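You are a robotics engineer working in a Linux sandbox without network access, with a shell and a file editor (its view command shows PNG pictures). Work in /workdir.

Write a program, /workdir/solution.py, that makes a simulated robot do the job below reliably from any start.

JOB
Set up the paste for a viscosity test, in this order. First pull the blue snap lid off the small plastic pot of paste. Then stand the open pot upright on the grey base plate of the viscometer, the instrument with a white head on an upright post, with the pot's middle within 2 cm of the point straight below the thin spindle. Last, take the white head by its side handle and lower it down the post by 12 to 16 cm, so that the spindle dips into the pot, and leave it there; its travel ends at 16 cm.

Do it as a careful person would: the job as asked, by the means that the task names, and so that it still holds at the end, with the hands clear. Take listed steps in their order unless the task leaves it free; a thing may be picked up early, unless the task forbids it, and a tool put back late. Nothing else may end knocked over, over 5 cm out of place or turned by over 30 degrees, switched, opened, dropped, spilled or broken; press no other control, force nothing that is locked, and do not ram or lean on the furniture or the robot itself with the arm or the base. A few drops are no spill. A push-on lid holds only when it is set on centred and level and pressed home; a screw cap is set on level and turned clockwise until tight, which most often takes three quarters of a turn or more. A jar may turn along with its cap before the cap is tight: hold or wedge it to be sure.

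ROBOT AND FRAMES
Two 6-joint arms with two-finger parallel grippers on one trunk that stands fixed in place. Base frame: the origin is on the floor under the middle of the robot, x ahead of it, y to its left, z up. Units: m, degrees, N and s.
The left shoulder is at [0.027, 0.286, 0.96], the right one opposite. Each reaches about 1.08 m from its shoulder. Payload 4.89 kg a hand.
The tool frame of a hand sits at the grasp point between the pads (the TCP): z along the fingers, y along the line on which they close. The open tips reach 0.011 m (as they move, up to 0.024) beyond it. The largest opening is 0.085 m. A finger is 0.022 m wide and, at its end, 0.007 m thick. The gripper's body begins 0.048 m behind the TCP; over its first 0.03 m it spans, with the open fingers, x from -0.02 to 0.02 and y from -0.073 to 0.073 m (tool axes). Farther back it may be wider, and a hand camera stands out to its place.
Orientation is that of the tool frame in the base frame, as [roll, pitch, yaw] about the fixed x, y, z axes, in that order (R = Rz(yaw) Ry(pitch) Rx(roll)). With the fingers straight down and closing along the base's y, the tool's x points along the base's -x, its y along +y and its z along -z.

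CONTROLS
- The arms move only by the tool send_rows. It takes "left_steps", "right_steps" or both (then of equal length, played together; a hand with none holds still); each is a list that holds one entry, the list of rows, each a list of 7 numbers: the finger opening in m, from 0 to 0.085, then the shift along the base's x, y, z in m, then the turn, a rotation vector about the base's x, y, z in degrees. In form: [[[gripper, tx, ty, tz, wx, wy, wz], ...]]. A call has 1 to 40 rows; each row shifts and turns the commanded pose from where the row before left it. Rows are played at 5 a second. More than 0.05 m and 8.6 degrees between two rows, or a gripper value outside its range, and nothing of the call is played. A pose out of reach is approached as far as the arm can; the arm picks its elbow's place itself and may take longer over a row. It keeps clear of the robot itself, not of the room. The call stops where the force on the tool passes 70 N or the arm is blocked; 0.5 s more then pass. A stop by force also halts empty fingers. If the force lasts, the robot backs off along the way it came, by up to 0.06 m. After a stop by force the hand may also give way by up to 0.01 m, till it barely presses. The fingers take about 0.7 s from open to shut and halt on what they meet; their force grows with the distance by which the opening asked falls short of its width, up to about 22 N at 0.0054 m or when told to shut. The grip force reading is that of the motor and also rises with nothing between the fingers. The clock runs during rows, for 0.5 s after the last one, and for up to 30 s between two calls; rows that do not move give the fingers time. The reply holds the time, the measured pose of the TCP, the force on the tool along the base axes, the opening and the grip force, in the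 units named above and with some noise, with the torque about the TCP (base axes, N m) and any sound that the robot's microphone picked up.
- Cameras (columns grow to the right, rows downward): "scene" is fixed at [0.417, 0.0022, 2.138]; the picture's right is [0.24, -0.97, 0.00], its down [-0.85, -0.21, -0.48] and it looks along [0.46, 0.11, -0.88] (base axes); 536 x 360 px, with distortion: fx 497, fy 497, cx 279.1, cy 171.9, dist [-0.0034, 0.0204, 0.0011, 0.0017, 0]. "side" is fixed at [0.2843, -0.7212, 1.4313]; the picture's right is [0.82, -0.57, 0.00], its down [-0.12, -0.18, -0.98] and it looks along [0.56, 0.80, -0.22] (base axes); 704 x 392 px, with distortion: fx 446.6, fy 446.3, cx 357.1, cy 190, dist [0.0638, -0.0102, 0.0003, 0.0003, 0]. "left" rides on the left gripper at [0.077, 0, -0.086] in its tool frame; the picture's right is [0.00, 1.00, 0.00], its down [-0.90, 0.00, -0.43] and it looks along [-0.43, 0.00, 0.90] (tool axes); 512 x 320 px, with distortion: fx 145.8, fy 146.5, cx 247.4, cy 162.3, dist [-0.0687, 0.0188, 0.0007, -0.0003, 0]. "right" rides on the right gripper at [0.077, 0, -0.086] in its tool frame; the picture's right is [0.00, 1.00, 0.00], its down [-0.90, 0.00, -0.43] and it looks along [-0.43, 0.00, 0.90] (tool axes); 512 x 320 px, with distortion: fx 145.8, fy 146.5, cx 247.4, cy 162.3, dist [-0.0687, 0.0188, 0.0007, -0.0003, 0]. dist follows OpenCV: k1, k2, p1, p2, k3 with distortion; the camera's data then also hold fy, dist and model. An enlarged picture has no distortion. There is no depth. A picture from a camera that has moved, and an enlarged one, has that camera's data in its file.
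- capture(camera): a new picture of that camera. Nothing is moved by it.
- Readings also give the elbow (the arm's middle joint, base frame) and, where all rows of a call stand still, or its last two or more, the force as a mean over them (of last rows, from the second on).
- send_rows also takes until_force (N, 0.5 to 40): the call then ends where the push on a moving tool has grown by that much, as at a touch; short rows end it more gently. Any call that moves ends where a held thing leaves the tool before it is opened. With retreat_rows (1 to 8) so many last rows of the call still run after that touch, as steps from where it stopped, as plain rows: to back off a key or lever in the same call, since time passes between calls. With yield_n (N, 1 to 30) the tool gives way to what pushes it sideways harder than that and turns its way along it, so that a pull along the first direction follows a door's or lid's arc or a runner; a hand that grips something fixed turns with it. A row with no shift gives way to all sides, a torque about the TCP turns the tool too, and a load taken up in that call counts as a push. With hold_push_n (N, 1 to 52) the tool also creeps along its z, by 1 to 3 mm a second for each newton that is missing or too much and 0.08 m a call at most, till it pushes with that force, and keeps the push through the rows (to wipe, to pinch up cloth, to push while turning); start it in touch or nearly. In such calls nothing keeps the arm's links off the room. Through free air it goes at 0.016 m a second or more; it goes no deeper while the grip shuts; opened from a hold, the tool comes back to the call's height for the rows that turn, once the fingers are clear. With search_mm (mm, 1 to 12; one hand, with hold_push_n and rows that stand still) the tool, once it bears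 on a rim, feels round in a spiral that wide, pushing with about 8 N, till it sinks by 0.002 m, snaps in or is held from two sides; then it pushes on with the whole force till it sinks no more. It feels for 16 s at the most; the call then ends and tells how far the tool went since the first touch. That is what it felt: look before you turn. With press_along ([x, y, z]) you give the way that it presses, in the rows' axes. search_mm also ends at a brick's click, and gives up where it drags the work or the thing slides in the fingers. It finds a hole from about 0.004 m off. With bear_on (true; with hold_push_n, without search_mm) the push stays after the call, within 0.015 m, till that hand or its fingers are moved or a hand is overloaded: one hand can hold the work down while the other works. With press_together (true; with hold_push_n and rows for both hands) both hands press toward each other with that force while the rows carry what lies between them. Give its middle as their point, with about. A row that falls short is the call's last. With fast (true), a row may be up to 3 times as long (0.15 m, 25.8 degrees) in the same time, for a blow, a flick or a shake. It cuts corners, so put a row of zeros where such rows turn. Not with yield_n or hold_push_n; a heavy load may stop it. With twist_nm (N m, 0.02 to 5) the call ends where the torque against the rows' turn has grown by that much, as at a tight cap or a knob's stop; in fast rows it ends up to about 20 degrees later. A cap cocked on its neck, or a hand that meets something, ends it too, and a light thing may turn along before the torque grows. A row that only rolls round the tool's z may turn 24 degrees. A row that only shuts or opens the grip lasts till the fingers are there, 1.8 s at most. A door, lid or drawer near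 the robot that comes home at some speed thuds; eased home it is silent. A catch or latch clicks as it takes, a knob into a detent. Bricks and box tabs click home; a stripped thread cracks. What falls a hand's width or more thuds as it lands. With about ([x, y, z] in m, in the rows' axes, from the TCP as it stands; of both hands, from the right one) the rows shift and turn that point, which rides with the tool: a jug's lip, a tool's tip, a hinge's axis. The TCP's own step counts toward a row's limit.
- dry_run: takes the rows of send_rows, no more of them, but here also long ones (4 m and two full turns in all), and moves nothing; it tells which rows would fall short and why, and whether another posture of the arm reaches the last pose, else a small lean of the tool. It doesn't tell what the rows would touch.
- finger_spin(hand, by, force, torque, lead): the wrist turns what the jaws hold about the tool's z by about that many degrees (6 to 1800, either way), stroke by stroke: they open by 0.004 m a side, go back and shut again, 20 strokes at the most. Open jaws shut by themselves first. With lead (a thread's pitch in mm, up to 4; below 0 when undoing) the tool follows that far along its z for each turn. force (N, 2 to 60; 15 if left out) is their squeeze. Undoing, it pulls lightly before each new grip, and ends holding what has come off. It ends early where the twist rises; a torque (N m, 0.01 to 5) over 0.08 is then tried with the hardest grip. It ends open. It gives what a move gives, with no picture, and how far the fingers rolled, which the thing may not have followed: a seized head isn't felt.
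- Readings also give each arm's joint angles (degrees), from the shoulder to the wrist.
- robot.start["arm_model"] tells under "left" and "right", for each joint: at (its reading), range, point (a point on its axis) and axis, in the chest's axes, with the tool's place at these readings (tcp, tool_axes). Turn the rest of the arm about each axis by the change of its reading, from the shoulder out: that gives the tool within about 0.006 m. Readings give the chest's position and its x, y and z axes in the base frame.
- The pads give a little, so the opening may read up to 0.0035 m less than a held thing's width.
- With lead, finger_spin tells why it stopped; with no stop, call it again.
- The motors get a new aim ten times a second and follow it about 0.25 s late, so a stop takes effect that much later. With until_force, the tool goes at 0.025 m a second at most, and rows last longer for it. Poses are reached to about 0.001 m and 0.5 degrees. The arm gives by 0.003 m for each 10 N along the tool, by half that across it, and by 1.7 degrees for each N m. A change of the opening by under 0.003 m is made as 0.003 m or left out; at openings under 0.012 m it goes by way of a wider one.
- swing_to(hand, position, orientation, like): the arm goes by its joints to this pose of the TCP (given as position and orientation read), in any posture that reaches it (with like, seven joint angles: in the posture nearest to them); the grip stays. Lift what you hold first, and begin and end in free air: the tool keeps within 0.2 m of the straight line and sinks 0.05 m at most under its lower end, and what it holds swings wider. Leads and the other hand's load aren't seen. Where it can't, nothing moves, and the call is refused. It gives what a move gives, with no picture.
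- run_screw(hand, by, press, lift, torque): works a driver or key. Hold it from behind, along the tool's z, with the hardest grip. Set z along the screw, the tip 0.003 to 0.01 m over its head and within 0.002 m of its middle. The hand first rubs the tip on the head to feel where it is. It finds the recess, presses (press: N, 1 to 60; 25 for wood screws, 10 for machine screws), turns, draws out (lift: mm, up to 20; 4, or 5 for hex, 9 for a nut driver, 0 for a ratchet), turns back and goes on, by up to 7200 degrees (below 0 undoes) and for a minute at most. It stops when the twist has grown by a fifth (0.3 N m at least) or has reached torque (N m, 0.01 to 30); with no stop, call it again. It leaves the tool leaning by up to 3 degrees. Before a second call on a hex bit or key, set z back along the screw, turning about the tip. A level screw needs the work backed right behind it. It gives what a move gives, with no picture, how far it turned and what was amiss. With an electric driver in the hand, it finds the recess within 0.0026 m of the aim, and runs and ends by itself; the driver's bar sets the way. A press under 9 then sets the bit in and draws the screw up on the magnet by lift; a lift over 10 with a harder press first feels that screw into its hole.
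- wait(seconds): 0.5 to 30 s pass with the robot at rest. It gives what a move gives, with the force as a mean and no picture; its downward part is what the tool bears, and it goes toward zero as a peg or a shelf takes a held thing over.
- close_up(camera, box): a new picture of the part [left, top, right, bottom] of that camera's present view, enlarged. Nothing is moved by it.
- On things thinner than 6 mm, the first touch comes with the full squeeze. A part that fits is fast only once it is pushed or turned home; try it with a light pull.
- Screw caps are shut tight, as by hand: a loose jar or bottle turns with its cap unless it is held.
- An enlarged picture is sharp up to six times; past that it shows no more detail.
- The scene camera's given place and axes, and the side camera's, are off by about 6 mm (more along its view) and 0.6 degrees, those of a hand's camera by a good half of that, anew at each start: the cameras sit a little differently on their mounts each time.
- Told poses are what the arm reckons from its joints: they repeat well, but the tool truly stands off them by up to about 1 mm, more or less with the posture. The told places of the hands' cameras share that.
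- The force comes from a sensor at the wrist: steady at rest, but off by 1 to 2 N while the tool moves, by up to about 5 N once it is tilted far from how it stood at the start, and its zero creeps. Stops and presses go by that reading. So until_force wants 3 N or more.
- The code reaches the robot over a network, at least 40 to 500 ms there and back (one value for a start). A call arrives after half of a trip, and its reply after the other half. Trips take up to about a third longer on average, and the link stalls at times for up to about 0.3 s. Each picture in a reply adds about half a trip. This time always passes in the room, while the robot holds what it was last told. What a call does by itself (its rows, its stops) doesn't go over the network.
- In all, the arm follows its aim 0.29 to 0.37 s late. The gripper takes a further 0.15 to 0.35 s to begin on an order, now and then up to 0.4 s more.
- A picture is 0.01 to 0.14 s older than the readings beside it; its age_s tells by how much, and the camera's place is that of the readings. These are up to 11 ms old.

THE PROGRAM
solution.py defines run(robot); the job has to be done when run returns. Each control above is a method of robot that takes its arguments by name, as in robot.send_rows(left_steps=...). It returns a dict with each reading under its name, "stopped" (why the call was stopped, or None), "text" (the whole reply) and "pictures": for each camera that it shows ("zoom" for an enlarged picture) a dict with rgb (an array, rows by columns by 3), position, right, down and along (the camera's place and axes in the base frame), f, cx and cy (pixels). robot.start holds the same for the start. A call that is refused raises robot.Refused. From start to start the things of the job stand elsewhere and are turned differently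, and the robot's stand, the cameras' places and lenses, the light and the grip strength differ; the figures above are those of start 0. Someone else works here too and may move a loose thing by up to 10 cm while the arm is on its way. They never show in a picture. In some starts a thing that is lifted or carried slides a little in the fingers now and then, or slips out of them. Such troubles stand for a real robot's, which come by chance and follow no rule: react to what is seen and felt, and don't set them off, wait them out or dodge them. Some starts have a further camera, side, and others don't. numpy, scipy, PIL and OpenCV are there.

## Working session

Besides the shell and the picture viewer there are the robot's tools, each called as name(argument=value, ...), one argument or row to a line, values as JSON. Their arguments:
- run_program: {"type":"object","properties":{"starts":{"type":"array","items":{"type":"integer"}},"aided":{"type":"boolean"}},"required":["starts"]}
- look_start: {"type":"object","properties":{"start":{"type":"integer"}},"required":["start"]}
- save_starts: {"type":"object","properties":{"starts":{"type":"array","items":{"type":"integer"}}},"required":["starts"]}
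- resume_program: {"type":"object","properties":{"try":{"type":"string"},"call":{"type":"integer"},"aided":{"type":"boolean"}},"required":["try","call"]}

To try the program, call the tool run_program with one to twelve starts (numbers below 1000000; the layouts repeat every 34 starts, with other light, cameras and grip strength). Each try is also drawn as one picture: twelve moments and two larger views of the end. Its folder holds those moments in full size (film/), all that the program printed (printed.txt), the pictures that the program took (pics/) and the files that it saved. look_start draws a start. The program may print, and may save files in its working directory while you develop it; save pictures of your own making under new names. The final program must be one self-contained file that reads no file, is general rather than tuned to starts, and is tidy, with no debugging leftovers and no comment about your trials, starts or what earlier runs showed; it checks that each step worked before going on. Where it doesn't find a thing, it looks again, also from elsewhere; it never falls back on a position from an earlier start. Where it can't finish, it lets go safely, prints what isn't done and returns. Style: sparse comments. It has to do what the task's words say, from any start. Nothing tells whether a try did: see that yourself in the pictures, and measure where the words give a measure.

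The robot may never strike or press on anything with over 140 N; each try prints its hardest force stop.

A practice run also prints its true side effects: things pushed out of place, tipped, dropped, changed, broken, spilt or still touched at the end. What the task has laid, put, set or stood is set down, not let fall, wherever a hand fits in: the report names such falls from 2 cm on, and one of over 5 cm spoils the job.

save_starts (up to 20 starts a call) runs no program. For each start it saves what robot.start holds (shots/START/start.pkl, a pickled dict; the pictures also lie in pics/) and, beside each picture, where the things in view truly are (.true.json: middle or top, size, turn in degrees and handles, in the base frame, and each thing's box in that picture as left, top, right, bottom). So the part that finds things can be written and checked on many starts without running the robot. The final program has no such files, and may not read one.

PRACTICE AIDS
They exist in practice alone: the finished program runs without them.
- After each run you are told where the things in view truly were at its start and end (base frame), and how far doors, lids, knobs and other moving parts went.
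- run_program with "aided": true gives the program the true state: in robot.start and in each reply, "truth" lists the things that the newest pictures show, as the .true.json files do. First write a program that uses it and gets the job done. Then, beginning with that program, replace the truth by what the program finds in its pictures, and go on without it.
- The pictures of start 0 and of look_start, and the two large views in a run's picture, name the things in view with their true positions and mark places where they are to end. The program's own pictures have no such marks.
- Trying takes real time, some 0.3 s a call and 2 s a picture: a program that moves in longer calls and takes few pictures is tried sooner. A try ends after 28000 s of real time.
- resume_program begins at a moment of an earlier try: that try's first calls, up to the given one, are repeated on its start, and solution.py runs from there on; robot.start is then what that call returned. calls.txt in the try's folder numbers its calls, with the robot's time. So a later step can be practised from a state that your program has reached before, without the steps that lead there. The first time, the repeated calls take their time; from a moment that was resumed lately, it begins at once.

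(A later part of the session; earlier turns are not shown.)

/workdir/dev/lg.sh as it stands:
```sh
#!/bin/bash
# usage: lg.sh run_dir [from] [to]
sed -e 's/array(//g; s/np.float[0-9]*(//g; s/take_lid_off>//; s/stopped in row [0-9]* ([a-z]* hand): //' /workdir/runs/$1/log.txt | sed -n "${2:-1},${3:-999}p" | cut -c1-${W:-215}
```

run_program(
  starts=[40,41,42,43,44,45,46,47],
  aided=true,
)

```text
start 40: the program ran to its end; ended at 130 s after 68 calls; force stops 0; side effects: none; picture: runs/008_start40/film.png
truly, at the start (base frame, m): mixing cup middle [0.776, -0.034, 0.873], turned -24.0 degrees; viscometer base top [0.95, -0.05, 0.846], turned -90.0 degrees; viscometer head middle [0.969, -0.051, 1.282], slid to 0.0 (shut 0.0, open 0.16)
truly, at the end (base frame, m): mixing cup middle [0.95, -0.05, 0.889], turned -38.0 degrees; viscometer base top [0.95, -0.05, 0.846], turned -90.0 degrees; viscometer head middle [0.969, -0.051, 1.134], slid to 0.1477 (shut 0.0, open 0.16); viscometer start button middle [0.868, -0.072, 1.123], slid to -0.0 (shut 0.0, open 0.003); viscometer power button middle [0.868, -0.028, 1.123], slid to -0.0 (shut 0.0, open 0.003); viscometer spindle middle [0.95, -0.05, 0.91], turned to 0.0 degrees (shut 0.0, open 360.0); viscometer speed dial middle [1.08, -0.11, 0.857], turned to 0.0 degrees (shut 0.0, open 160.0); lid middle [0.738, 0.248, 0.835], turned -15.0 degrees; viscometer cord middle [1.148, -0.287, 0.838]
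truly, parts that move: viscometer head slides from 0 (shut) to 160 (open) mm: 0 at the start, 0 to 147.7 on the way, 147.7 at the end; viscometer start button slides from 0 (shut) to 3 (open) mm: -0 at the start, -0 to -0 on the way, -0 at the end; viscometer power button slides from 0 (shut) to 3 (open) mm: -0 at the start, -0 to -0 on the way, -0 at the end; viscometer spindle turns from 0 (shut) to 360 (open) degrees: 0 at the start, 0 to 0 on the way, 0 at the end; third electrical bench drawer slides from 0 (shut) to 360 (open) mm: 0 at the start, 0 to 0 on the way, 0 at the end; viscometer speed dial turns from 0 (shut) to 160 (open) degrees: 0 at the start, 0 to 0 on the way, 0 at the end; fourth electrical bench drawer slides from 0 (shut) to 360 (open) mm: 0 at the start, 0 to 0 on the way, 0 at the end
Done: the pot stands under the spindle and the head is 14.8 cm down.
calls 68 time 129.4

start 41: the program ran to its end; ended at 135 s after 70 calls; force stops 0; side effects: none; picture: runs/008_start41/film.png
truly, at the start (base frame, m): mixing cup middle [0.732, -0.067, 0.873], turned 31.0 degrees; viscometer base top [0.95, -0.05, 0.846], turned -90.0 degrees; viscometer head middle [0.969, -0.051, 1.282], slid to 0.0 (shut 0.0, open 0.16)
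truly, at the end (base frame, m): mixing cup middle [0.951, -0.049, 0.889], turned 18.0 degrees; viscometer base top [0.95, -0.05, 0.846], turned -90.0 degrees; viscometer head middle [0.969, -0.051, 1.134], slid to 0.1482 (shut 0.0, open 0.16); viscometer start button middle [0.868, -0.072, 1.123], slid to -0.0 (shut 0.0, open 0.003); viscometer power button middle [0.868, -0.028, 1.123], slid to -0.0 (shut 0.0, open 0.003); viscometer spindle middle [0.95, -0.05, 0.909], turned to 0.0 degrees (shut 0.0, open 360.0); viscometer speed dial middle [1.08, -0.11, 0.857], turned to 0.0 degrees (shut 0.0, open 160.0); lid middle [0.74, 0.248, 0.835], turned 32.0 degrees; viscometer cord middle [1.148, -0.287, 0.838]
truly, parts that move: viscometer head slides from 0 (shut) to 160 (open) mm: 0 at the start, 0 to 148.2 on the way, 148.2 at the end; viscometer start button slides from 0 (shut) to 3 (open) mm: -0 at the start, -0 to -0 on the way, -0 at the end; viscometer power button slides from 0 (shut) to 3 (open) mm: -0 at the start, -0 to -0 on the way, -0 at the end; viscometer spindle turns from 0 (shut) to 360 (open) degrees: 0 at the start, 0 to 0 on the way, 0 at the end; third electrical bench drawer slides from 0 (shut) to 360 (open) mm: 0 at the start, 0 to 0 on the way, 0 at the end; viscometer speed dial turns from 0 (shut) to 160 (open) degrees: 0 at the start, 0 to 0 on the way, 0 at the end; fourth electrical bench drawer slides from 0 (shut) to 360 (open) mm: 0 at the start, 0 to 0 on the way, 0 at the end
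Done: the pot stands under the spindle and the head is 14.8 cm down.
calls 70 time 134.7

start 42: the program ran to its end; ended at 150 s after 85 calls; force stops 0; side effects: none; picture: runs/008_start42/film.png
truly, at the start (base frame, m): mixing cup middle [0.977, 0.182, 0.873], turned -115.0 degrees; viscometer base top [0.95, 0.0, 0.846], turned -90.0 degrees; viscometer head middle [0.969, -0.001, 1.282], slid to 0.0 (shut 0.0, open 0.16)
truly, at the end (base frame, m): mixing cup middle [0.953, -0.001, 0.889], turned -143.0 degrees; viscometer base top [0.95, 0.0, 0.846], turned -90.0 degrees; viscometer head middle [0.969, -0.001, 1.135], slid to 0.1471 (shut 0.0, open 0.16); viscometer start button middle [0.868, -0.022, 1.124], slid to -0.0 (shut 0.0, open 0.003); viscometer power button middle [0.868, 0.022, 1.124], slid to -0.0 (shut 0.0, open 0.003); viscometer spindle middle [0.95, 0.0, 0.91], turned to 0.0 degrees (shut 0.0, open 360.0); viscometer speed dial middle [1.08, -0.06, 0.857], turned to 0.0 degrees (shut 0.0, open 160.0); lid middle [0.741, 0.298, 0.835], turned -123.0 degrees; viscometer cord middle [1.148, -0.237, 0.838]
truly, parts that move: viscometer head slides from 0 (shut) to 160 (open) mm: 0 at the start, 0 to 147.1 on the way, 147.1 at the end; viscometer power button slides from 0 (shut) to 3 (open) mm: -0 at the start, -0 to -0 on the way, -0 at the end; viscometer start button slides from 0 (shut) to 3 (open) mm: -0 at the start, -0 to -0 on the way, -0 at the end; viscometer spindle turns from 0 (shut) to 360 (open) degrees: 0 at the start, 0 to 0 on the way, 0 at the end; viscometer speed dial turns from 0 (shut) to 160 (open) degrees: 0 at the start, 0 to 0 on the way, 0 at the end; third electrical bench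 drawer slides from 0 (shut) to 360 (open) mm: 0 at the start, 0 to 0 on the way, 0 at the end; fourth electrical bench drawer slides from 0 (shut) to 360 (open) mm: 0 at the start, 0 to 0 on the way, 0 at the end
Done: the pot stands under the spindle and the head is 14.8 cm down.
calls 85 time 149.6

start 43: the program ran to its end; ended at 143 s after 72 calls; force stops 0; side effects: none; picture: runs/008_start43/film.png
truly, at the start (base frame, m): mixing cup middle [0.995, 0.1, 0.873], turned -51.0 degrees; viscometer base top [0.95, -0.05, 0.846], turned -90.0 degrees; viscometer head middle [0.969, -0.051, 1.282], slid to 0.0 (shut 0.0, open 0.16)
truly, at the end (base frame, m): mixing cup middle [0.951, -0.049, 0.889], turned -79.0 degrees; viscometer base top [0.95, -0.05, 0.846], turned -90.0 degrees; viscometer head middle [0.969, -0.051, 1.135], slid to 0.1471 (shut 0.0, open 0.16); viscometer start button middle [0.868, -0.072, 1.124], slid to -0.0 (shut 0.0, open 0.003); viscometer power button middle [0.868, -0.028, 1.124], slid to -0.0 (shut 0.0, open 0.003); viscometer spindle middle [0.95, -0.05, 0.91], turned to 0.0 degrees (shut 0.0, open 360.0); viscometer speed dial middle [1.08, -0.11, 0.857], turned to 0.0 degrees (shut 0.0, open 160.0); lid middle [0.738, 0.248, 0.835], turned -56.0 degrees; viscometer cord middle [1.148, -0.287, 0.838]
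truly, parts that move: viscometer head slides from 0 (shut) to 160 (open) mm: 0 at the start, 0 to 147.1 on the way, 147.1 at the end; viscometer start button slides from 0 (shut) to 3 (open) mm: -0 at the start, -0 to -0 on the way, -0 at the end; viscometer power button slides from 0 (shut) to 3 (open) mm: -0 at the start, -0 to -0 on the way, -0 at the end; viscometer spindle turns from 0 (shut) to 360 (open) degrees: 0 at the start, 0 to 0 on the way, 0 at the end; viscometer speed dial turns from 0 (shut) to 160 (open) degrees: 0 at the start, 0 to 0 on the way, 0 at the end; third electrical bench drawer slides from 0 (shut) to 360 (open) mm: 0 at the start, 0 to 0 on the way, 0 at the end
Done: the pot stands under the spindle and the head is 14.8 cm down.
calls 72 time 142.1

start 44: the program ran to its end; ended at 139 s after 72 calls; force stops 0; side effects: none; picture: runs/008_start44/film.png
truly, at the start (base frame, m): mixing cup middle [0.675, 0.512, 0.873], turned -31.0 degrees; viscometer base top [0.95, -0.05, 0.846], turned -90.0 degrees; viscometer head middle [0.969, -0.051, 1.282], slid to 0.0 (shut 0.0, open 0.16)
truly, at the end (base frame, m): mixing cup middle [0.95, -0.05, 0.889], turned -157.0 degrees; viscometer base top [0.95, -0.05, 0.846], turned -90.0 degrees; viscometer head middle [0.969, -0.051, 1.135], slid to 0.1472 (shut 0.0, open 0.16); viscometer start button middle [0.868, -0.072, 1.123], slid to -0.0 (shut 0.0, open 0.003); viscometer power button middle [0.868, -0.028, 1.123], slid to -0.0 (shut 0.0, open 0.003); viscometer spindle middle [0.95, -0.05, 0.91], turned to 0.0 degrees (shut 0.0, open 360.0); viscometer speed dial middle [1.08, -0.11, 0.857], turned to 0.0 degrees (shut 0.0, open 160.0);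 lid middle [0.738, 0.249, 0.835], turned -135.0 degrees; viscometer cord middle [1.148, -0.287, 0.838]
truly, parts that move: viscometer head slides from 0 (shut) to 160 (open) mm: 0 at the start, 0 to 147.2 on the way, 147.2 at the end; viscometer start button slides from 0 (shut) to 3 (open) mm: -0 at the start, -0 to -0 on the way, -0 at the end; viscometer power button slides from 0 (shut) to 3 (open) mm: -0 at the start, -0 to -0 on the way, -0 at the end; viscometer spindle turns from 0 (shut) to 360 (open) degrees: 0 at the start, 0 to 0 on the way, 0 at the end; withstand tester voltage dial turns from 0 (shut) to 230 (open) degrees: 0 at the start, 0 to 0 on the way, 0 at the end; withstand tester stop button slides from 0 (shut) to 3 (open) mm: -0 at the start, -0 to -0 on the way, -0 at the end; withstand tester start button slides from 0 (shut) to 3 (open) mm: -0 at the start, -0 to -0 on the way, -0 at the end; third electrical bench drawer slides from 0 (shut) to 360 (open) mm: 0 at the start, 0 to 0 on the way, 0 at the end
Done: the pot stands under the spindle and the head is 14.8 cm down.
calls 72 time 138.1

start 45: the program ran to its end; ended at 138 s after 70 calls; force stops 0; side effects: none; picture: runs/008_start45/film.png
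truly, at the start (base frame, m): mixing cup middle [0.652, 0.345, 0.873], turned -50.0 degrees; viscometer base top [0.95, -0.05, 0.846], turned -90.0 degrees; viscometer head middle [0.969, -0.051, 1.282], slid to 0.0 (shut 0.0, open 0.16)
truly, at the end (base frame, m): mixing cup middle [0.948, -0.054, 0.889], turned -130.0 degrees; viscometer base top [0.95, -0.05, 0.846], turned -90.0 degrees; viscometer head middle [0.969, -0.051, 1.135], slid to 0.1476 (shut 0.0, open 0.16); viscometer start button middle [0.868, -0.072, 1.123], slid to -0.0 (shut 0.0, open 0.003); viscometer power button middle [0.868, -0.028, 1.123], slid to -0.0 (shut 0.0, open 0.003); viscometer spindle middle [0.95, -0.05, 0.91], turned to 0.0 degrees (shut 0.0, open 360.0); lid middle [0.74, 0.249, 0.835], turned -108.0 degrees; viscometer speed dial middle [1.08, -0.11, 0.857], turned to 0.0 degrees (shut 0.0, open 160.0); viscometer cord middle [1.148, -0.287, 0.838]
truly, parts that move: viscometer head slides from 0 (shut) to 160 (open) mm: 0 at the start, 0 to 147.6 on the way, 147.6 at the end; viscometer start button slides from 0 (shut) to 3 (open) mm: -0 at the start, -0 to -0 on the way, -0 at the end; viscometer power button slides from 0 (shut) to 3 (open) mm: -0 at the start, -0 to -0 on the way, -0 at the end; viscometer spindle turns from 0 (shut) to 360 (open) degrees: 0 at the start, 0 to 0 on the way, 0 at the end; third electrical bench drawer slides from 0 (shut) to 360 (open) mm: 0 at the start, 0 to 0 on the way, 0 at the end; withstand tester voltage dial turns from 0 (shut) to 230 (open) degrees: 0 at the start, 0 to 0 on the way, 0 at the end; viscometer speed dial turns from 0 (shut) to 160 (open) degrees: 0 at the start, 0 to 0 on the way, 0 at the end; fourth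 electrical bench drawer slides from 0 (shut) to 360 (open) mm: 0 at the start, 0 to 0 on the way, 0 at the end
Done: the pot stands under the spindle and the head is 14.8 cm down.
calls 70 time 137.7

start 46: the program ran to its end; ended at 146 s after 70 calls; force stops 0; side effects: none; picture: runs/008_start46/film.png
truly, at the start (base frame, m): mixing cup middle [0.792, 0.127, 0.873], turned -57.0 degrees; viscometer base top [0.95, -0.05, 0.846], turned -90.0 degrees; viscometer head middle [0.969, -0.051, 1.282], slid to 0.0 (shut 0.0, open 0.16)
truly, at the end (base frame, m): mixing cup middle [0.945, -0.054, 0.889], turned -84.0 degrees; viscometer base top [0.95, -0.05, 0.846], turned -90.0 degrees; viscometer head middle [0.969, -0.051, 1.135], slid to 0.147 (shut 0.0, open 0.16); viscometer start button middle [0.868, -0.072, 1.124], slid to -0.0 (shut 0.0, open 0.003); viscometer power button middle [0.868, -0.028, 1.124], slid to -0.0 (shut 0.0, open 0.003); viscometer spindle middle [0.95, -0.05, 0.91], turned to 0.0 degrees (shut 0.0, open 360.0); viscometer speed dial middle [1.08, -0.11, 0.857], turned to 0.0 degrees (shut 0.0, open 160.0); lid middle [0.74, 0.249, 0.835], turned -60.0 degrees; viscometer cord middle [1.148, -0.287, 0.838]
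truly, parts that move: viscometer head slides from 0 (shut) to 160 (open) mm: 0 at the start, 0 to 147 on the way, 147 at the end; viscometer start button slides from 0 (shut) to 3 (open) mm: -0 at the start, -0 to -0 on the way, -0 at the end; viscometer power button slides from 0 (shut) to 3 (open) mm: -0 at the start, -0 to -0 on the way, -0 at the end; viscometer spindle turns from 0 (shut) to 360 (open) degrees: 0 at the start, 0 to 0 on the way, 0 at the end; third electrical bench drawer slides from 0 (shut) to 360 (open) mm: 0 at the start, 0 to 0 on the way, 0 at the end; viscometer speed dial turns from 0 (shut) to 160 (open) degrees: 0 at the start, 0 to 0 on the way, 0 at the end; fourth electrical bench drawer slides from 0 (shut) to 360 (open) mm: 0 at the start, 0 to 0 on the way, 0 at the end
Done: the pot stands under the spindle and the head is 14.7 cm down.
calls 70 time 145.3

start 47: the program ran to its end; ended at 137 s after 70 calls; force stops 0; side effects: none; picture: runs/008_start47/film.png
truly, at the start (base frame, m): mixing cup middle [0.972, 0.291, 0.873], turned -72.0 degrees; viscometer base top [0.95, 0.0, 0.846], turned -90.0 degrees; viscometer head middle [0.969, -0.001, 1.282], slid to 0.0 (shut 0.0, open 0.16)
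truly, at the end (base frame, m): mixing cup middle [0.948, 0.003, 0.889], turned -106.0 degrees; viscometer base top [0.95, 0.0, 0.846], turned -90.0 degrees; viscometer head middle [0.969, -0.001, 1.135], slid to 0.1474 (shut 0.0, open 0.16); viscometer start button middle [0.868, -0.022, 1.123], slid to -0.0 (shut 0.0, open 0.003); viscometer power button middle [0.868, 0.022, 1.123], slid to -0.0 (shut 0.0, open 0.003); viscometer spindle middle [0.95, 0.0, 0.91], turned to 0.0 degrees (shut 0.0, open 360.0); viscometer speed dial middle [1.08, -0.06, 0.857], turned to 0.0 degrees (shut 0.0, open 160.0); lid middle [0.735, 0.298, 0.835], turned -86.0 degrees; viscometer cord middle [1.148, -0.237, 0.838]
truly, parts that move: viscometer head slides from 0 (shut) to 160 (open) mm: 0 at the start, 0 to 147.4 on the way, 147.4 at the end; viscometer power button slides from 0 (shut) to 3 (open) mm: -0 at the start, -0 to -0 on the way, -0 at the end; viscometer start button slides from 0 (shut) to 3 (open) mm: -0 at the start, -0 to -0 on the way, -0 at the end; viscometer spindle turns from 0 (shut) to 360 (open) degrees: 0 at the start, 0 to 0 on the way, 0 at the end; third electrical bench drawer slides from 0 (shut) to 360 (open) mm: 0 at the start, 0 to 0 on the way, 0 at the end; viscometer speed dial turns from 0 (shut) to 160 (open) degrees: 0 at the start, 0 to 0 on the way, 0 at the end
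Done: the pot stands under the spindle and the head is 14.7 cm down.
calls 70 time 136.4
```

View /workdir/runs/008_start42/film.png

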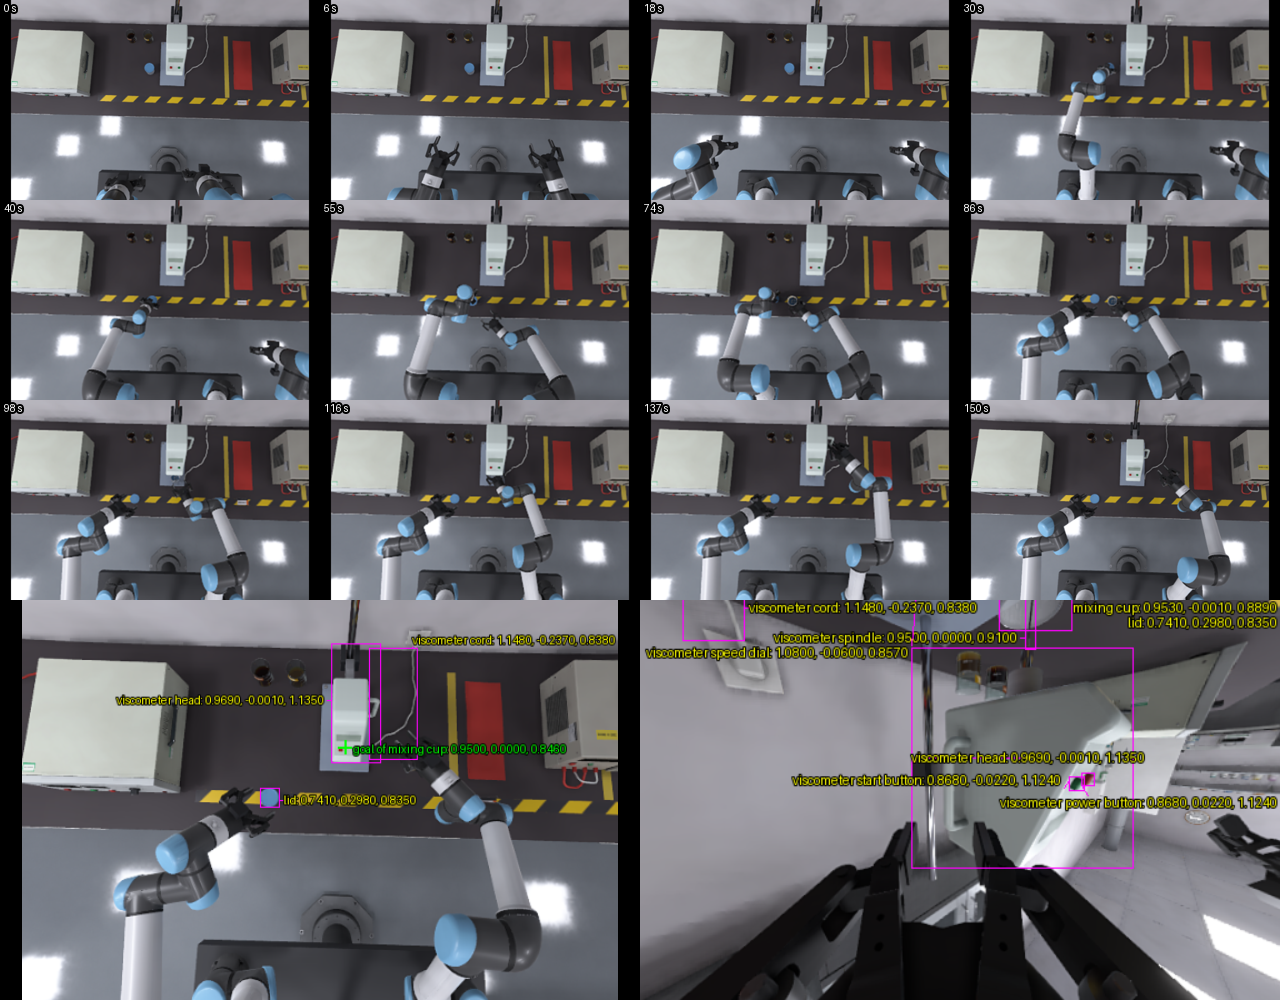

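```bash
cd /workdir && W=200 dev/lg.sh 008_start42 1 130
```

```text
1 t3.0 find_viscometer>go_to_lookout l [0.4799, 0.2194, 1.3294] F [-1.0, -1.7, -0.1] g 0.0853 cup=[0.977, 0.182, 0.873]/0  
2 t5.9 find_viscometer>go_to_lookout r [0.4798, -0.2195, 1.3301] F [0.1, -1.5, -0.3] g 0.0853 cup=[0.977, 0.182, 0.873]/0  
3 find_viscometer>fixed_views capture scene cup=[0.977, 0.182, 0.873]/0
4 find_viscometer>fixed_views capture side cup=[0.977, 0.182, 0.873]/0
5 find_viscometer>look capture left cup=[0.977, 0.182, 0.873]/0
6 find_viscometer>look capture right cup=[0.977, 0.182, 0.873]/0
       find_buttons -> ([ 0.8628, -0.0058,  1.2697]), [-0.0159,  0.9999,  0.    ]))
7 t8.9 find_viscometer l [0.6724, 0.1452, 1.2497] F [0.7, -2.2, -0.5] g 0.0853 cup=[0.977, 0.182, 0.873]/0  
8 t11.2 find_viscometer r [0.6734, -0.156, 1.2501] F [0.9, -2.2, -1.4] g 0.0853 cup=[0.977, 0.182, 0.873]/0  
9 find_viscometer>look close_up left cup=[0.977, 0.182, 0.873]/0
10 find_viscometer>look close_up right cup=[0.977, 0.182, 0.873]/0
       find_buttons -> ([ 0.8698, -0.0004,  1.2702]), [-0.0008,  1.    ,  0.    ]))
11 t14.6 search_closed_pot>rest l [0.4504, 0.4495, 1.25] F [0.7, -0.4, 0.0] g 0.0853 cup=[0.977, 0.182, 0.873]/0  
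12 t17.7 search_closed_pot>rest r [0.4498, -0.4503, 1.2496] F [0.0, 0.3, -0.3] g 0.0853 cup=[0.977, 0.182, 0.873]/0  
13 search_closed_pot>fixed_views capture scene cup=[0.977, 0.182, 0.873]/0
       find_lids -> [[0.9399, 0.1724, 1.0347]), [0.9478, 0.1746, 1.0124]), [0.978 , 0.1862, 0.9177])]
14 t21.9 fetch>take l [0.9037, 0.2047, 1.0376] F [-1.0, -1.5, 0.1] g 0.0853 cup=[0.977, 0.182, 0.873]/0 lid=[0.977, 0.182, 0.914]/0  
15 take>see_closed_pot>look close_up left cup=[0.977, 0.182, 0.873]/0 lid=[0.977, 0.182, 0.914]/0
       find_lids -> [[0.9764, 0.1829, 0.9171]), [0.9755, 0.1831, 0.9179]), [0.9749, 0.1832, 0.9183])]
16 t23.8 fetch>take l [0.943, 0.1914, 0.9671] F [-1.1, -1.4, -0.5] g 0.0853 cup=[0.977, 0.182, 0.873]/0 lid=[0.977, 0.182, 0.914]/0  
17 take>see_closed_pot>look close_up left cup=[0.977, 0.182, 0.873]/0 lid=[0.977, 0.182, 0.914]/0
       find_lids -> [[0.9758, 0.1822, 0.9177]), [0.9764, 0.1822, 0.9172]), [0.9775, 0.182 , 0.9165])]
18 t27.8 fetch>take l [0.9754, 0.1825, 0.9068] F [-0.9, -1.5, 0.5] g 0.0853 cup=[0.977, 0.182, 0.873]/0 lid=[0.977, 0.182, 0.914]/0  
19 t29.7 take>grip>fingers l [0.9754, 0.1826, 0.9072] F [-0.7, -1.3, 1.4] g 0.0768 cup=[0.977, 0.182, 0.873]/0 lid=[0.977, 0.182, 0.914]/0  
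20 t32.0 fetch>carry l [0.8785, 0.1925, 0.9212] F [-0.5, -1.6, -0.8] g 0.0768 cup=[0.881, 0.192, 0.886]/0 lid=[0.88, 0.192, 0.928]/0  
21 carry>pot_in_hand>look capture left cup=[0.881, 0.192, 0.886]/0 lid=[0.881, 0.192, 0.928]/0
       fit_pot -> ([0.8802, 0.192 , 0.8435]), [-0.0352, -0.1147, -0.0002]), 0.7187130900100267))
22 t34.8 fetch>carry l [0.7798, 0.2012, 0.9215] F [-0.7, -1.6, -0.8] g 0.0768 cup=[0.782, 0.2, 0.887]/0 lid=[0.782, 0.2, 0.928]/0  
23 carry>pot_in_hand>look capture left cup=[0.782, 0.2, 0.887]/0 lid=[0.782, 0.2, 0.928]/0
       fit_pot -> ([0.7824, 0.2003, 0.8438]), [-0.0399, -0.1132, -0.    ]), 0.6930887416147322))
24 t37.4 fetch>carry l [0.7192, 0.1505, 0.9221] F [-0.2, -1.2, -0.5] g 0.0768 cup=[0.721, 0.15, 0.887]/0 lid=[0.721, 0.15, 0.928]/0  
25 carry>pot_in_hand>look capture left cup=[0.721, 0.15, 0.887]/0 lid=[0.721, 0.15, 0.928]/0
       fit_pot -> ([0.7105, 0.154 , 0.8526]), [ 0.0606,  0.1481, -0.0002]), 0.7445115976659499))
26 t40.0 fetch>carry>set_down l [0.7197, 0.1507, 0.9078] F [0.1, -1.4, 0.5] g 0.0768 cup=[0.722, 0.15, 0.873]/0 lid=[0.722, 0.15, 0.914]/0 STOP the force on the tool changed by as much as was asked; t
27 t41.7 carry>release>fingers l [0.7197, 0.1506, 0.9078] F [-0.3, -1.2, 0.1] g 0.0853 cup=[0.722, 0.15, 0.873]/0 lid=[0.722, 0.15, 0.914]/0  
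28 t43.8 fetch>carry>release l [0.6683, 0.1712, 1.003] F [-0.6, -1.4, 0.0] g 0.0853 cup=[0.722, 0.15, 0.873]/0 lid=[0.722, 0.15, 0.914]/0  
29 fetch>see_closed_pot>look close_up left cup=[0.722, 0.15, 0.873]/0 lid=[0.722, 0.15, 0.914]/0
       find_lids -> [[0.7207, 0.1511, 0.9179]), [0.7214, 0.1508, 0.9173]), [0.7201, 0.1513, 0.9184])]
30 t48.0 pull_lid l [0.7213, 0.1519, 1.0388] F [0.3, -0.4, 0.1] g 0.0853 cup=[0.722, 0.15, 0.873]/0 lid=[0.722, 0.15, 0.914]/0  
31 t51.5 pull_lid>rest>swing r [0.5503, -0.35, 1.1499] F [0.5, -1.9, 0.1] g 0.0853 cup=[0.722, 0.15, 0.873]/0 lid=[0.722, 0.15, 0.914]/0  
32 t55.0 pull_lid>take r [0.6099, 0.0398, 0.9033] F [1.1, -2.6, -0.6] g 0.0853 cup=[0.722, 0.15, 0.873]/0 lid=[0.722, 0.15, 0.914]/0  
33 take>see_closed_pot>look close_up right cup=[0.722, 0.15, 0.873]/0 lid=[0.722, 0.15, 0.914]/0
       find_lids -> [[0.7211, 0.1512, 0.919 ]), [0.7208, 0.1509, 0.9191]), [0.7232, 0.1533, 0.9178])]
34 t56.8 pull_lid>take r [0.6652, 0.0963, 0.8861] F [1.0, -3.2, -0.4] g 0.0853 cup=[0.722, 0.15, 0.873]/0 lid=[0.722, 0.15, 0.914]/0  
35 take>see_closed_pot>look close_up right cup=[0.722, 0.15, 0.873]/0 lid=[0.722, 0.15, 0.914]/0
       find_lids -> [[0.7209, 0.1508, 0.9189]), [0.7212, 0.1511, 0.9188]), [0.7223, 0.1522, 0.918 ])]
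36 t61.3 pull_lid>take r [0.7213, 0.1508, 0.8712] F [1.3, -3.1, -0.6] g 0.0853 cup=[0.722, 0.15, 0.873]/0 lid=[0.722, 0.15, 0.914]/0  
37 t63.4 take>grip>fingers r [0.7212, 0.1508, 0.8712] F [0.6, -3.1, -0.4] g 0.0667 cup=[0.722, 0.15, 0.873]/0 lid=[0.722, 0.15, 0.914]/0  
38 t64.9 pull_lid>take l [0.7204, 0.1507, 0.9622] F [0.4, -0.6, 0.0] g 0.0853 cup=[0.722, 0.15, 0.873]/0 lid=[0.722, 0.15, 0.914]/0  
39 take>see_closed_pot>look close_up left cup=[0.722, 0.15, 0.873]/0 lid=[0.722, 0.15, 0.914]/0
       find_lids -> [[0.7227, 0.1507, 0.9196]), [0.7229, 0.151 , 0.9201]), [0.7225, 0.1504, 0.919 ])]
40 t68.0 pull_lid>take l [0.7225, 0.1507, 0.9176] F [0.4, 0.1, 0.6] g 0.0853 cup=[0.722, 0.15, 0.873]/0 lid=[0.722, 0.15, 0.914]/0  
41 t69.9 take>grip>fingers l [0.7224, 0.1509, 0.918] F [-0.1, 1.0, 1.2] g 0.0771 cup=[0.722, 0.15, 0.873]/0 lid=[0.722, 0.15, 0.914]/0  
42 t72.0 pull_lid>lay_lid_aside l [0.7226, 0.1505, 0.9371] F [0.4, -0.3, -0.2] g 0.0771 cup=[0.722, 0.15, 0.873]/0 lid=[0.722, 0.15, 0.933]/0  ['heard: pop']
43 t74.5 pull_lid>lay_lid_aside l [0.7416, 0.2995, 0.8599] F [0.3, -0.4, -0.1] g 0.0771 cup=[0.722, 0.15, 0.873]/0 lid=[0.741, 0.299, 0.856]/0  
44 t76.7 pull_lid>lay_lid_aside>set_down l [0.7418, 0.2995, 0.8433] F [0.6, -0.2, 1.0] g 0.0771 cup=[0.722, 0.15, 0.873]/0 lid=[0.741, 0.299, 0.839]/0 STOP the force on the tool changed by as much as 
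45 t78.6 lay_lid_aside>release>fingers l [0.7418, 0.2994, 0.8433] F [0.6, -0.4, -0.1] g 0.0853 cup=[0.722, 0.15, 0.873]/0 lid=[0.741, 0.298, 0.835]/0  
46 t80.1 pull_lid>lay_lid_aside>release l [0.7415, 0.2994, 0.8732] F [0.1, -0.5, -0.2] g 0.0853 cup=[0.722, 0.15, 0.873]/0 lid=[0.741, 0.298, 0.835]/0  
47 t82.2 pull_lid>lay_lid_aside l [0.7411, 0.2992, 1.0395] F [0.2, -0.5, -0.1] g 0.0853 cup=[0.722, 0.15, 0.873]/0 lid=[0.741, 0.298, 0.835]/0  
48 pull_lid>look capture right cup=[0.722, 0.15, 0.873]/0 lid=[0.741, 0.298, 0.835]/0
49 t86.0 stand_pot>go_watching l [0.6815, 0.2506, 1.2012] F [0.9, -1.6, -0.9] g 0.0853 cup=[0.722, 0.15, 0.873]/0 lid=[0.741, 0.298, 0.835]/0  
50 t89.0 stand_pot>carry r [0.8073, 0.0291, 0.8855] F [0.3, -2.7, -1.4] g 0.0676 cup=[0.808, 0.029, 0.873]/0 lid=[0.741, 0.298, 0.835]/0  
51 carry>pot_in_hand>look capture right cup=[0.807, 0.029, 0.873]/0 lid=[0.741, 0.298, 0.835]/0
       fit_pot -> ([0.8088, 0.0301, 0.8315]), [ 0.0115, -0.0164, -0.    ]), 0.7358318414029807))
52 t92.5 stand_pot>carry r [0.9495, -0.0015, 0.9202] F [-2.6, -2.4, 11.4] g 0.0684 cup=[0.928, -0.011, 0.898]/33 lid=[0.741, 0.298, 0.835]/0  
53 carry>pot_in_hand>look capture right cup=[0.928, -0.011, 0.898]/33 lid=[0.741, 0.298, 0.835]/0
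       fit_pot -> ([ 0.9147, -0.0179,  0.8547]), [-0.2054,  0.4338, -0.0023]), 0.4569508028501575))
54 t94.2 stand_pot>carry>set_down r [0.95, -0.0017, 0.9205] F [0.5, -2.2, 1.2] g 0.0684 cup=[0.928, -0.011, 0.898]/33 lid=[0.741, 0.298, 0.835]/0 STOP the force on the tool changed by as much as was a
55 t96.3 carry>release>fingers r [0.95, -0.0016, 0.9196] F [0.4, -2.3, 0.1] g 0.0853 cup=[0.929, -0.011, 0.898]/31 lid=[0.741, 0.298, 0.835]/0  
56 t98.4 stand_pot>carry>release r [0.8528, -0.0473, 0.9425] F [0.8, -1.6, 0.0] g 0.0853 cup=[0.906, -0.02, 0.889]/0 lid=[0.741, 0.298, 0.835]/0  
57 find_open_pot>see_open_pot>look close_up right cup=[0.906, -0.02, 0.889]/0 lid=[0.741, 0.298, 0.835]/0
       fit_pot -> ([ 0.9185, -0.0175,  0.8487]), [0., 0., 0.]), 0.21723641043819575))
       fit_pot -> ([ 0.9185, -0.0165,  0.8337]), [0., 0., 0.]), 0.3709390432976479))
58 find_open_pot>see_open_pot>look close_up right cup=[0.906, -0.02, 0.889]/0 lid=[0.741, 0.298, 0.835]/0
       fit_pot -> ([ 0.9035, -0.0195,  0.8487]), [0., 0., 0.]), 0.6449463227102158))
       fit_pot -> ([ 0.9115, -0.0175,  0.8327]), [0., 0., 0.]), 0.4257187334821705))
59 t101.2 stand_pot>take r [0.7447, -0.095, 0.9268] F [0.7, -2.0, -0.3] g 0.0853 cup=[0.906, -0.02, 0.889]/0 lid=[0.741, 0.298, 0.835]/0  
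60 take>see_open_pot>look close_up right cup=[0.906, -0.02, 0.889]/0 lid=[0.741, 0.298, 0.835]/0
       fit_pot -> ([ 0.9035, -0.0205,  0.8467]), [0., 0., 0.]), 0.7391456544213966))
       fit_pot -> ([ 0.9235, -0.0135,  0.8307]), [0., 0., 0.]), 0.32294946102601824))
61 t103.2 stand_pot>take r [0.8234, -0.0583, 0.905] F [0.6, -2.1, 0.0] g 0.0853 cup=[0.906, -0.02, 0.889]/0 lid=[0.741, 0.298, 0.835]/0  
62 take>see_open_pot>look close_up right cup=[0.906, -0.02, 0.889]/0 lid=[0.741, 0.298, 0.835]/0
       fit_pot -> ([ 0.9035, -0.0205,  0.8477]), [0., 0., 0.]), 0.7267438815343282))
       fit_pot -> ([ 0.9205, -0.0155,  0.8277]), [0., 0., 0.]), 0.3397097829111455))
63 t108.1 stand_pot>take r [0.904, -0.0206, 0.8882] F [0.1, -2.2, 0.0] g 0.0853 cup=[0.906, -0.02, 0.889]/0 lid=[0.741, 0.298, 0.835]/0  
64 t110.2 take>grip>fingers r [0.9039, -0.0207, 0.8883] F [0.1, -2.6, 0.1] g 0.0667 cup=[0.906, -0.02, 0.889]/0 lid=[0.741, 0.298, 0.835]/0  
65 t112.1 stand_pot>carry r [0.9519, -0.0003, 0.9004] F [-0.1, -2.6, 0.2] g 0.0673 cup=[0.953, 0.0, 0.889]/0 lid=[0.741, 0.298, 0.835]/0  
66 carry>pot_in_hand>look capture right cup=[0.953, 0.0, 0.889]/0 lid=[0.741, 0.298, 0.835]/0
       fit_pot -> ([0.9544, 0.0009, 0.8474]), [ 0.0086, -0.0181, -0.    ]), 0.6699057825187962))
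67 t113.8 stand_pot>carry>set_down r [0.9518, -0.0003, 0.9004] F [0.5, -2.5, 0.4] g 0.0673 cup=[0.953, -0.001, 0.889]/0 lid=[0.741, 0.298, 0.835]/0 STOP the force on the tool changed by as much as was
68 t115.7 carry>release>fingers r [0.9518, -0.0003, 0.9004] F [0.3, -2.2, -0.6] g 0.0853 cup=[0.953, -0.001, 0.889]/0 lid=[0.741, 0.298, 0.835]/0  
69 t117.8 stand_pot>carry>release r [0.8545, -0.0459, 0.9233] F [1.0, -2.3, -0.4] g 0.0853 cup=[0.953, -0.001, 0.889]/0 lid=[0.741, 0.298, 0.835]/0  
70 find_open_pot>see_open_pot>look close_up right cup=[0.953, -0.001, 0.889]/0 lid=[0.741, 0.298, 0.835]/0
       fit_pot -> ([0.9514, 0.0009, 0.8467]), [0., 0., 0.]), 0.7398551288075943))
       fit_pot -> ([0.9654, 0.0049, 0.8307]), [0., 0., 0.]), 0.3598206833364148))
71 lower_head>see_open_pot>look close_up left cup=[0.953, -0.001, 0.889]/0 lid=[0.741, 0.298, 0.835]/0
       fit_pot -> ([0.9514, 0.0039, 0.8457]), [0., 0., 0.]), 0.7364499625212185))
       fit_pot -> ([ 0.9654, -0.0111,  0.8337]), [0., 0., 0.]), 0.5200412586521803))
72 lower_head>head_travel>look close_up left cup=[0.953, -0.001, 0.889]/0 lid=[0.741, 0.298, 0.835]/0
       travel -> 0.001245408259474834
73 t120.3 lower_head r [0.767, -0.0884, 0.9941] F [0.4, -2.4, -0.1] g 0.0853 cup=[0.953, -0.001, 0.889]/0 lid=[0.741, 0.298, 0.835]/0  
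74 t123.4 lower_head>rest r [0.5496, -0.3497, 1.1503] F [0.4, -1.9, -0.2] g 0.0853 cup=[0.953, -0.001, 0.889]/0 lid=[0.741, 0.298, 0.835]/0  
75 t126.8 lower_head>rest>swing r [0.4504, -0.4503, 1.2501] F [-0.2, -0.3, 0.3] g 0.0853 cup=[0.953, -0.001, 0.889]/0 lid=[0.741, 0.298, 0.835]/0  
76 t130.3 lower_head>take_handle r [0.8432, -0.2174, 1.3091] F [1.4, -3.1, -0.4] g 0.0403 cup=[0.953, -0.001, 0.889]/0 lid=[0.741, 0.298, 0.835]/0  
77 t132.2 lower_head>take_handle r [0.9579, -0.122, 1.2873] F [1.2, -2.7, 0.1] g 0.0403 cup=[0.953, -0.001, 0.889]/0 lid=[0.741, 0.298, 0.835]/0  
78 t135.3 lower_head>take_handle r [0.9966, -0.0905, 1.2812] F [1.4, -2.7, -0.3] g 0.0403 cup=[0.953, -0.001, 0.889]/0 lid=[0.741, 0.298, 0.835]/0  
79 t137.4 take_handle>grip>fingers r [0.9946, -0.0884, 1.2813] F [-4.2, 0.6, -0.3] g 0.0136 cup=[0.953, -0.001, 0.889]/0 lid=[0.741, 0.298, 0.835]/0  
80 pot_in_place>see_open_pot>look close_up left cup=[0.953, -0.001, 0.889]/0 lid=[0.741, 0.298, 0.835]/0
       fit_pot -> ([0.9514, 0.0039, 0.8457]), [0., 0., 0.]), 0.7041969240679852))
       fit_pot -> ([ 0.9654, -0.0111,  0.8337]), [0., 0., 0.]), 0.49935115220002513))
81 t144.8 lower_head r [0.9947, -0.0883, 1.1341] F [-3.0, 0.5, 3.4] g 0.0136 cup=[0.953, -0.001, 0.889]/0 lid=[0.741, 0.298, 0.835]/0  
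82 t147.3 lower_head>release>fingers r [0.9946, -0.0883, 1.134] F [1.0, -2.9, -0.3] g 0.0403 cup=[0.953, -0.001, 0.889]/0 lid=[0.741, 0.298, 0.835]/0  
83 t149.6 lower_head>release r [0.8906, -0.1805, 1.1508] F [1.1, -2.5, -0.2] g 0.0403 cup=[0.953, -0.001, 0.889]/0 lid=[0.741, 0.298, 0.835]/0  
84 lower_head>head_travel>look close_up left cup=[0.953, -0.001, 0.889]/0 lid=[0.741, 0.298, 0.835]/0
       travel -> 0.14910968728420682
85 pot_in_place>see_open_pot>look close_up left cup=[0.953, -0.001, 0.889]/0 lid=[0.741, 0.298, 0.835]/0
       fit_pot -> ([0.9544, 0.0019, 0.8437]), [0., 0., 0.]), 0.6994429076948472))
       fit_pot -> ([ 0.9654, -0.0111,  0.8337]), [0., 0., 0.]), 0.47486900349592087))
```

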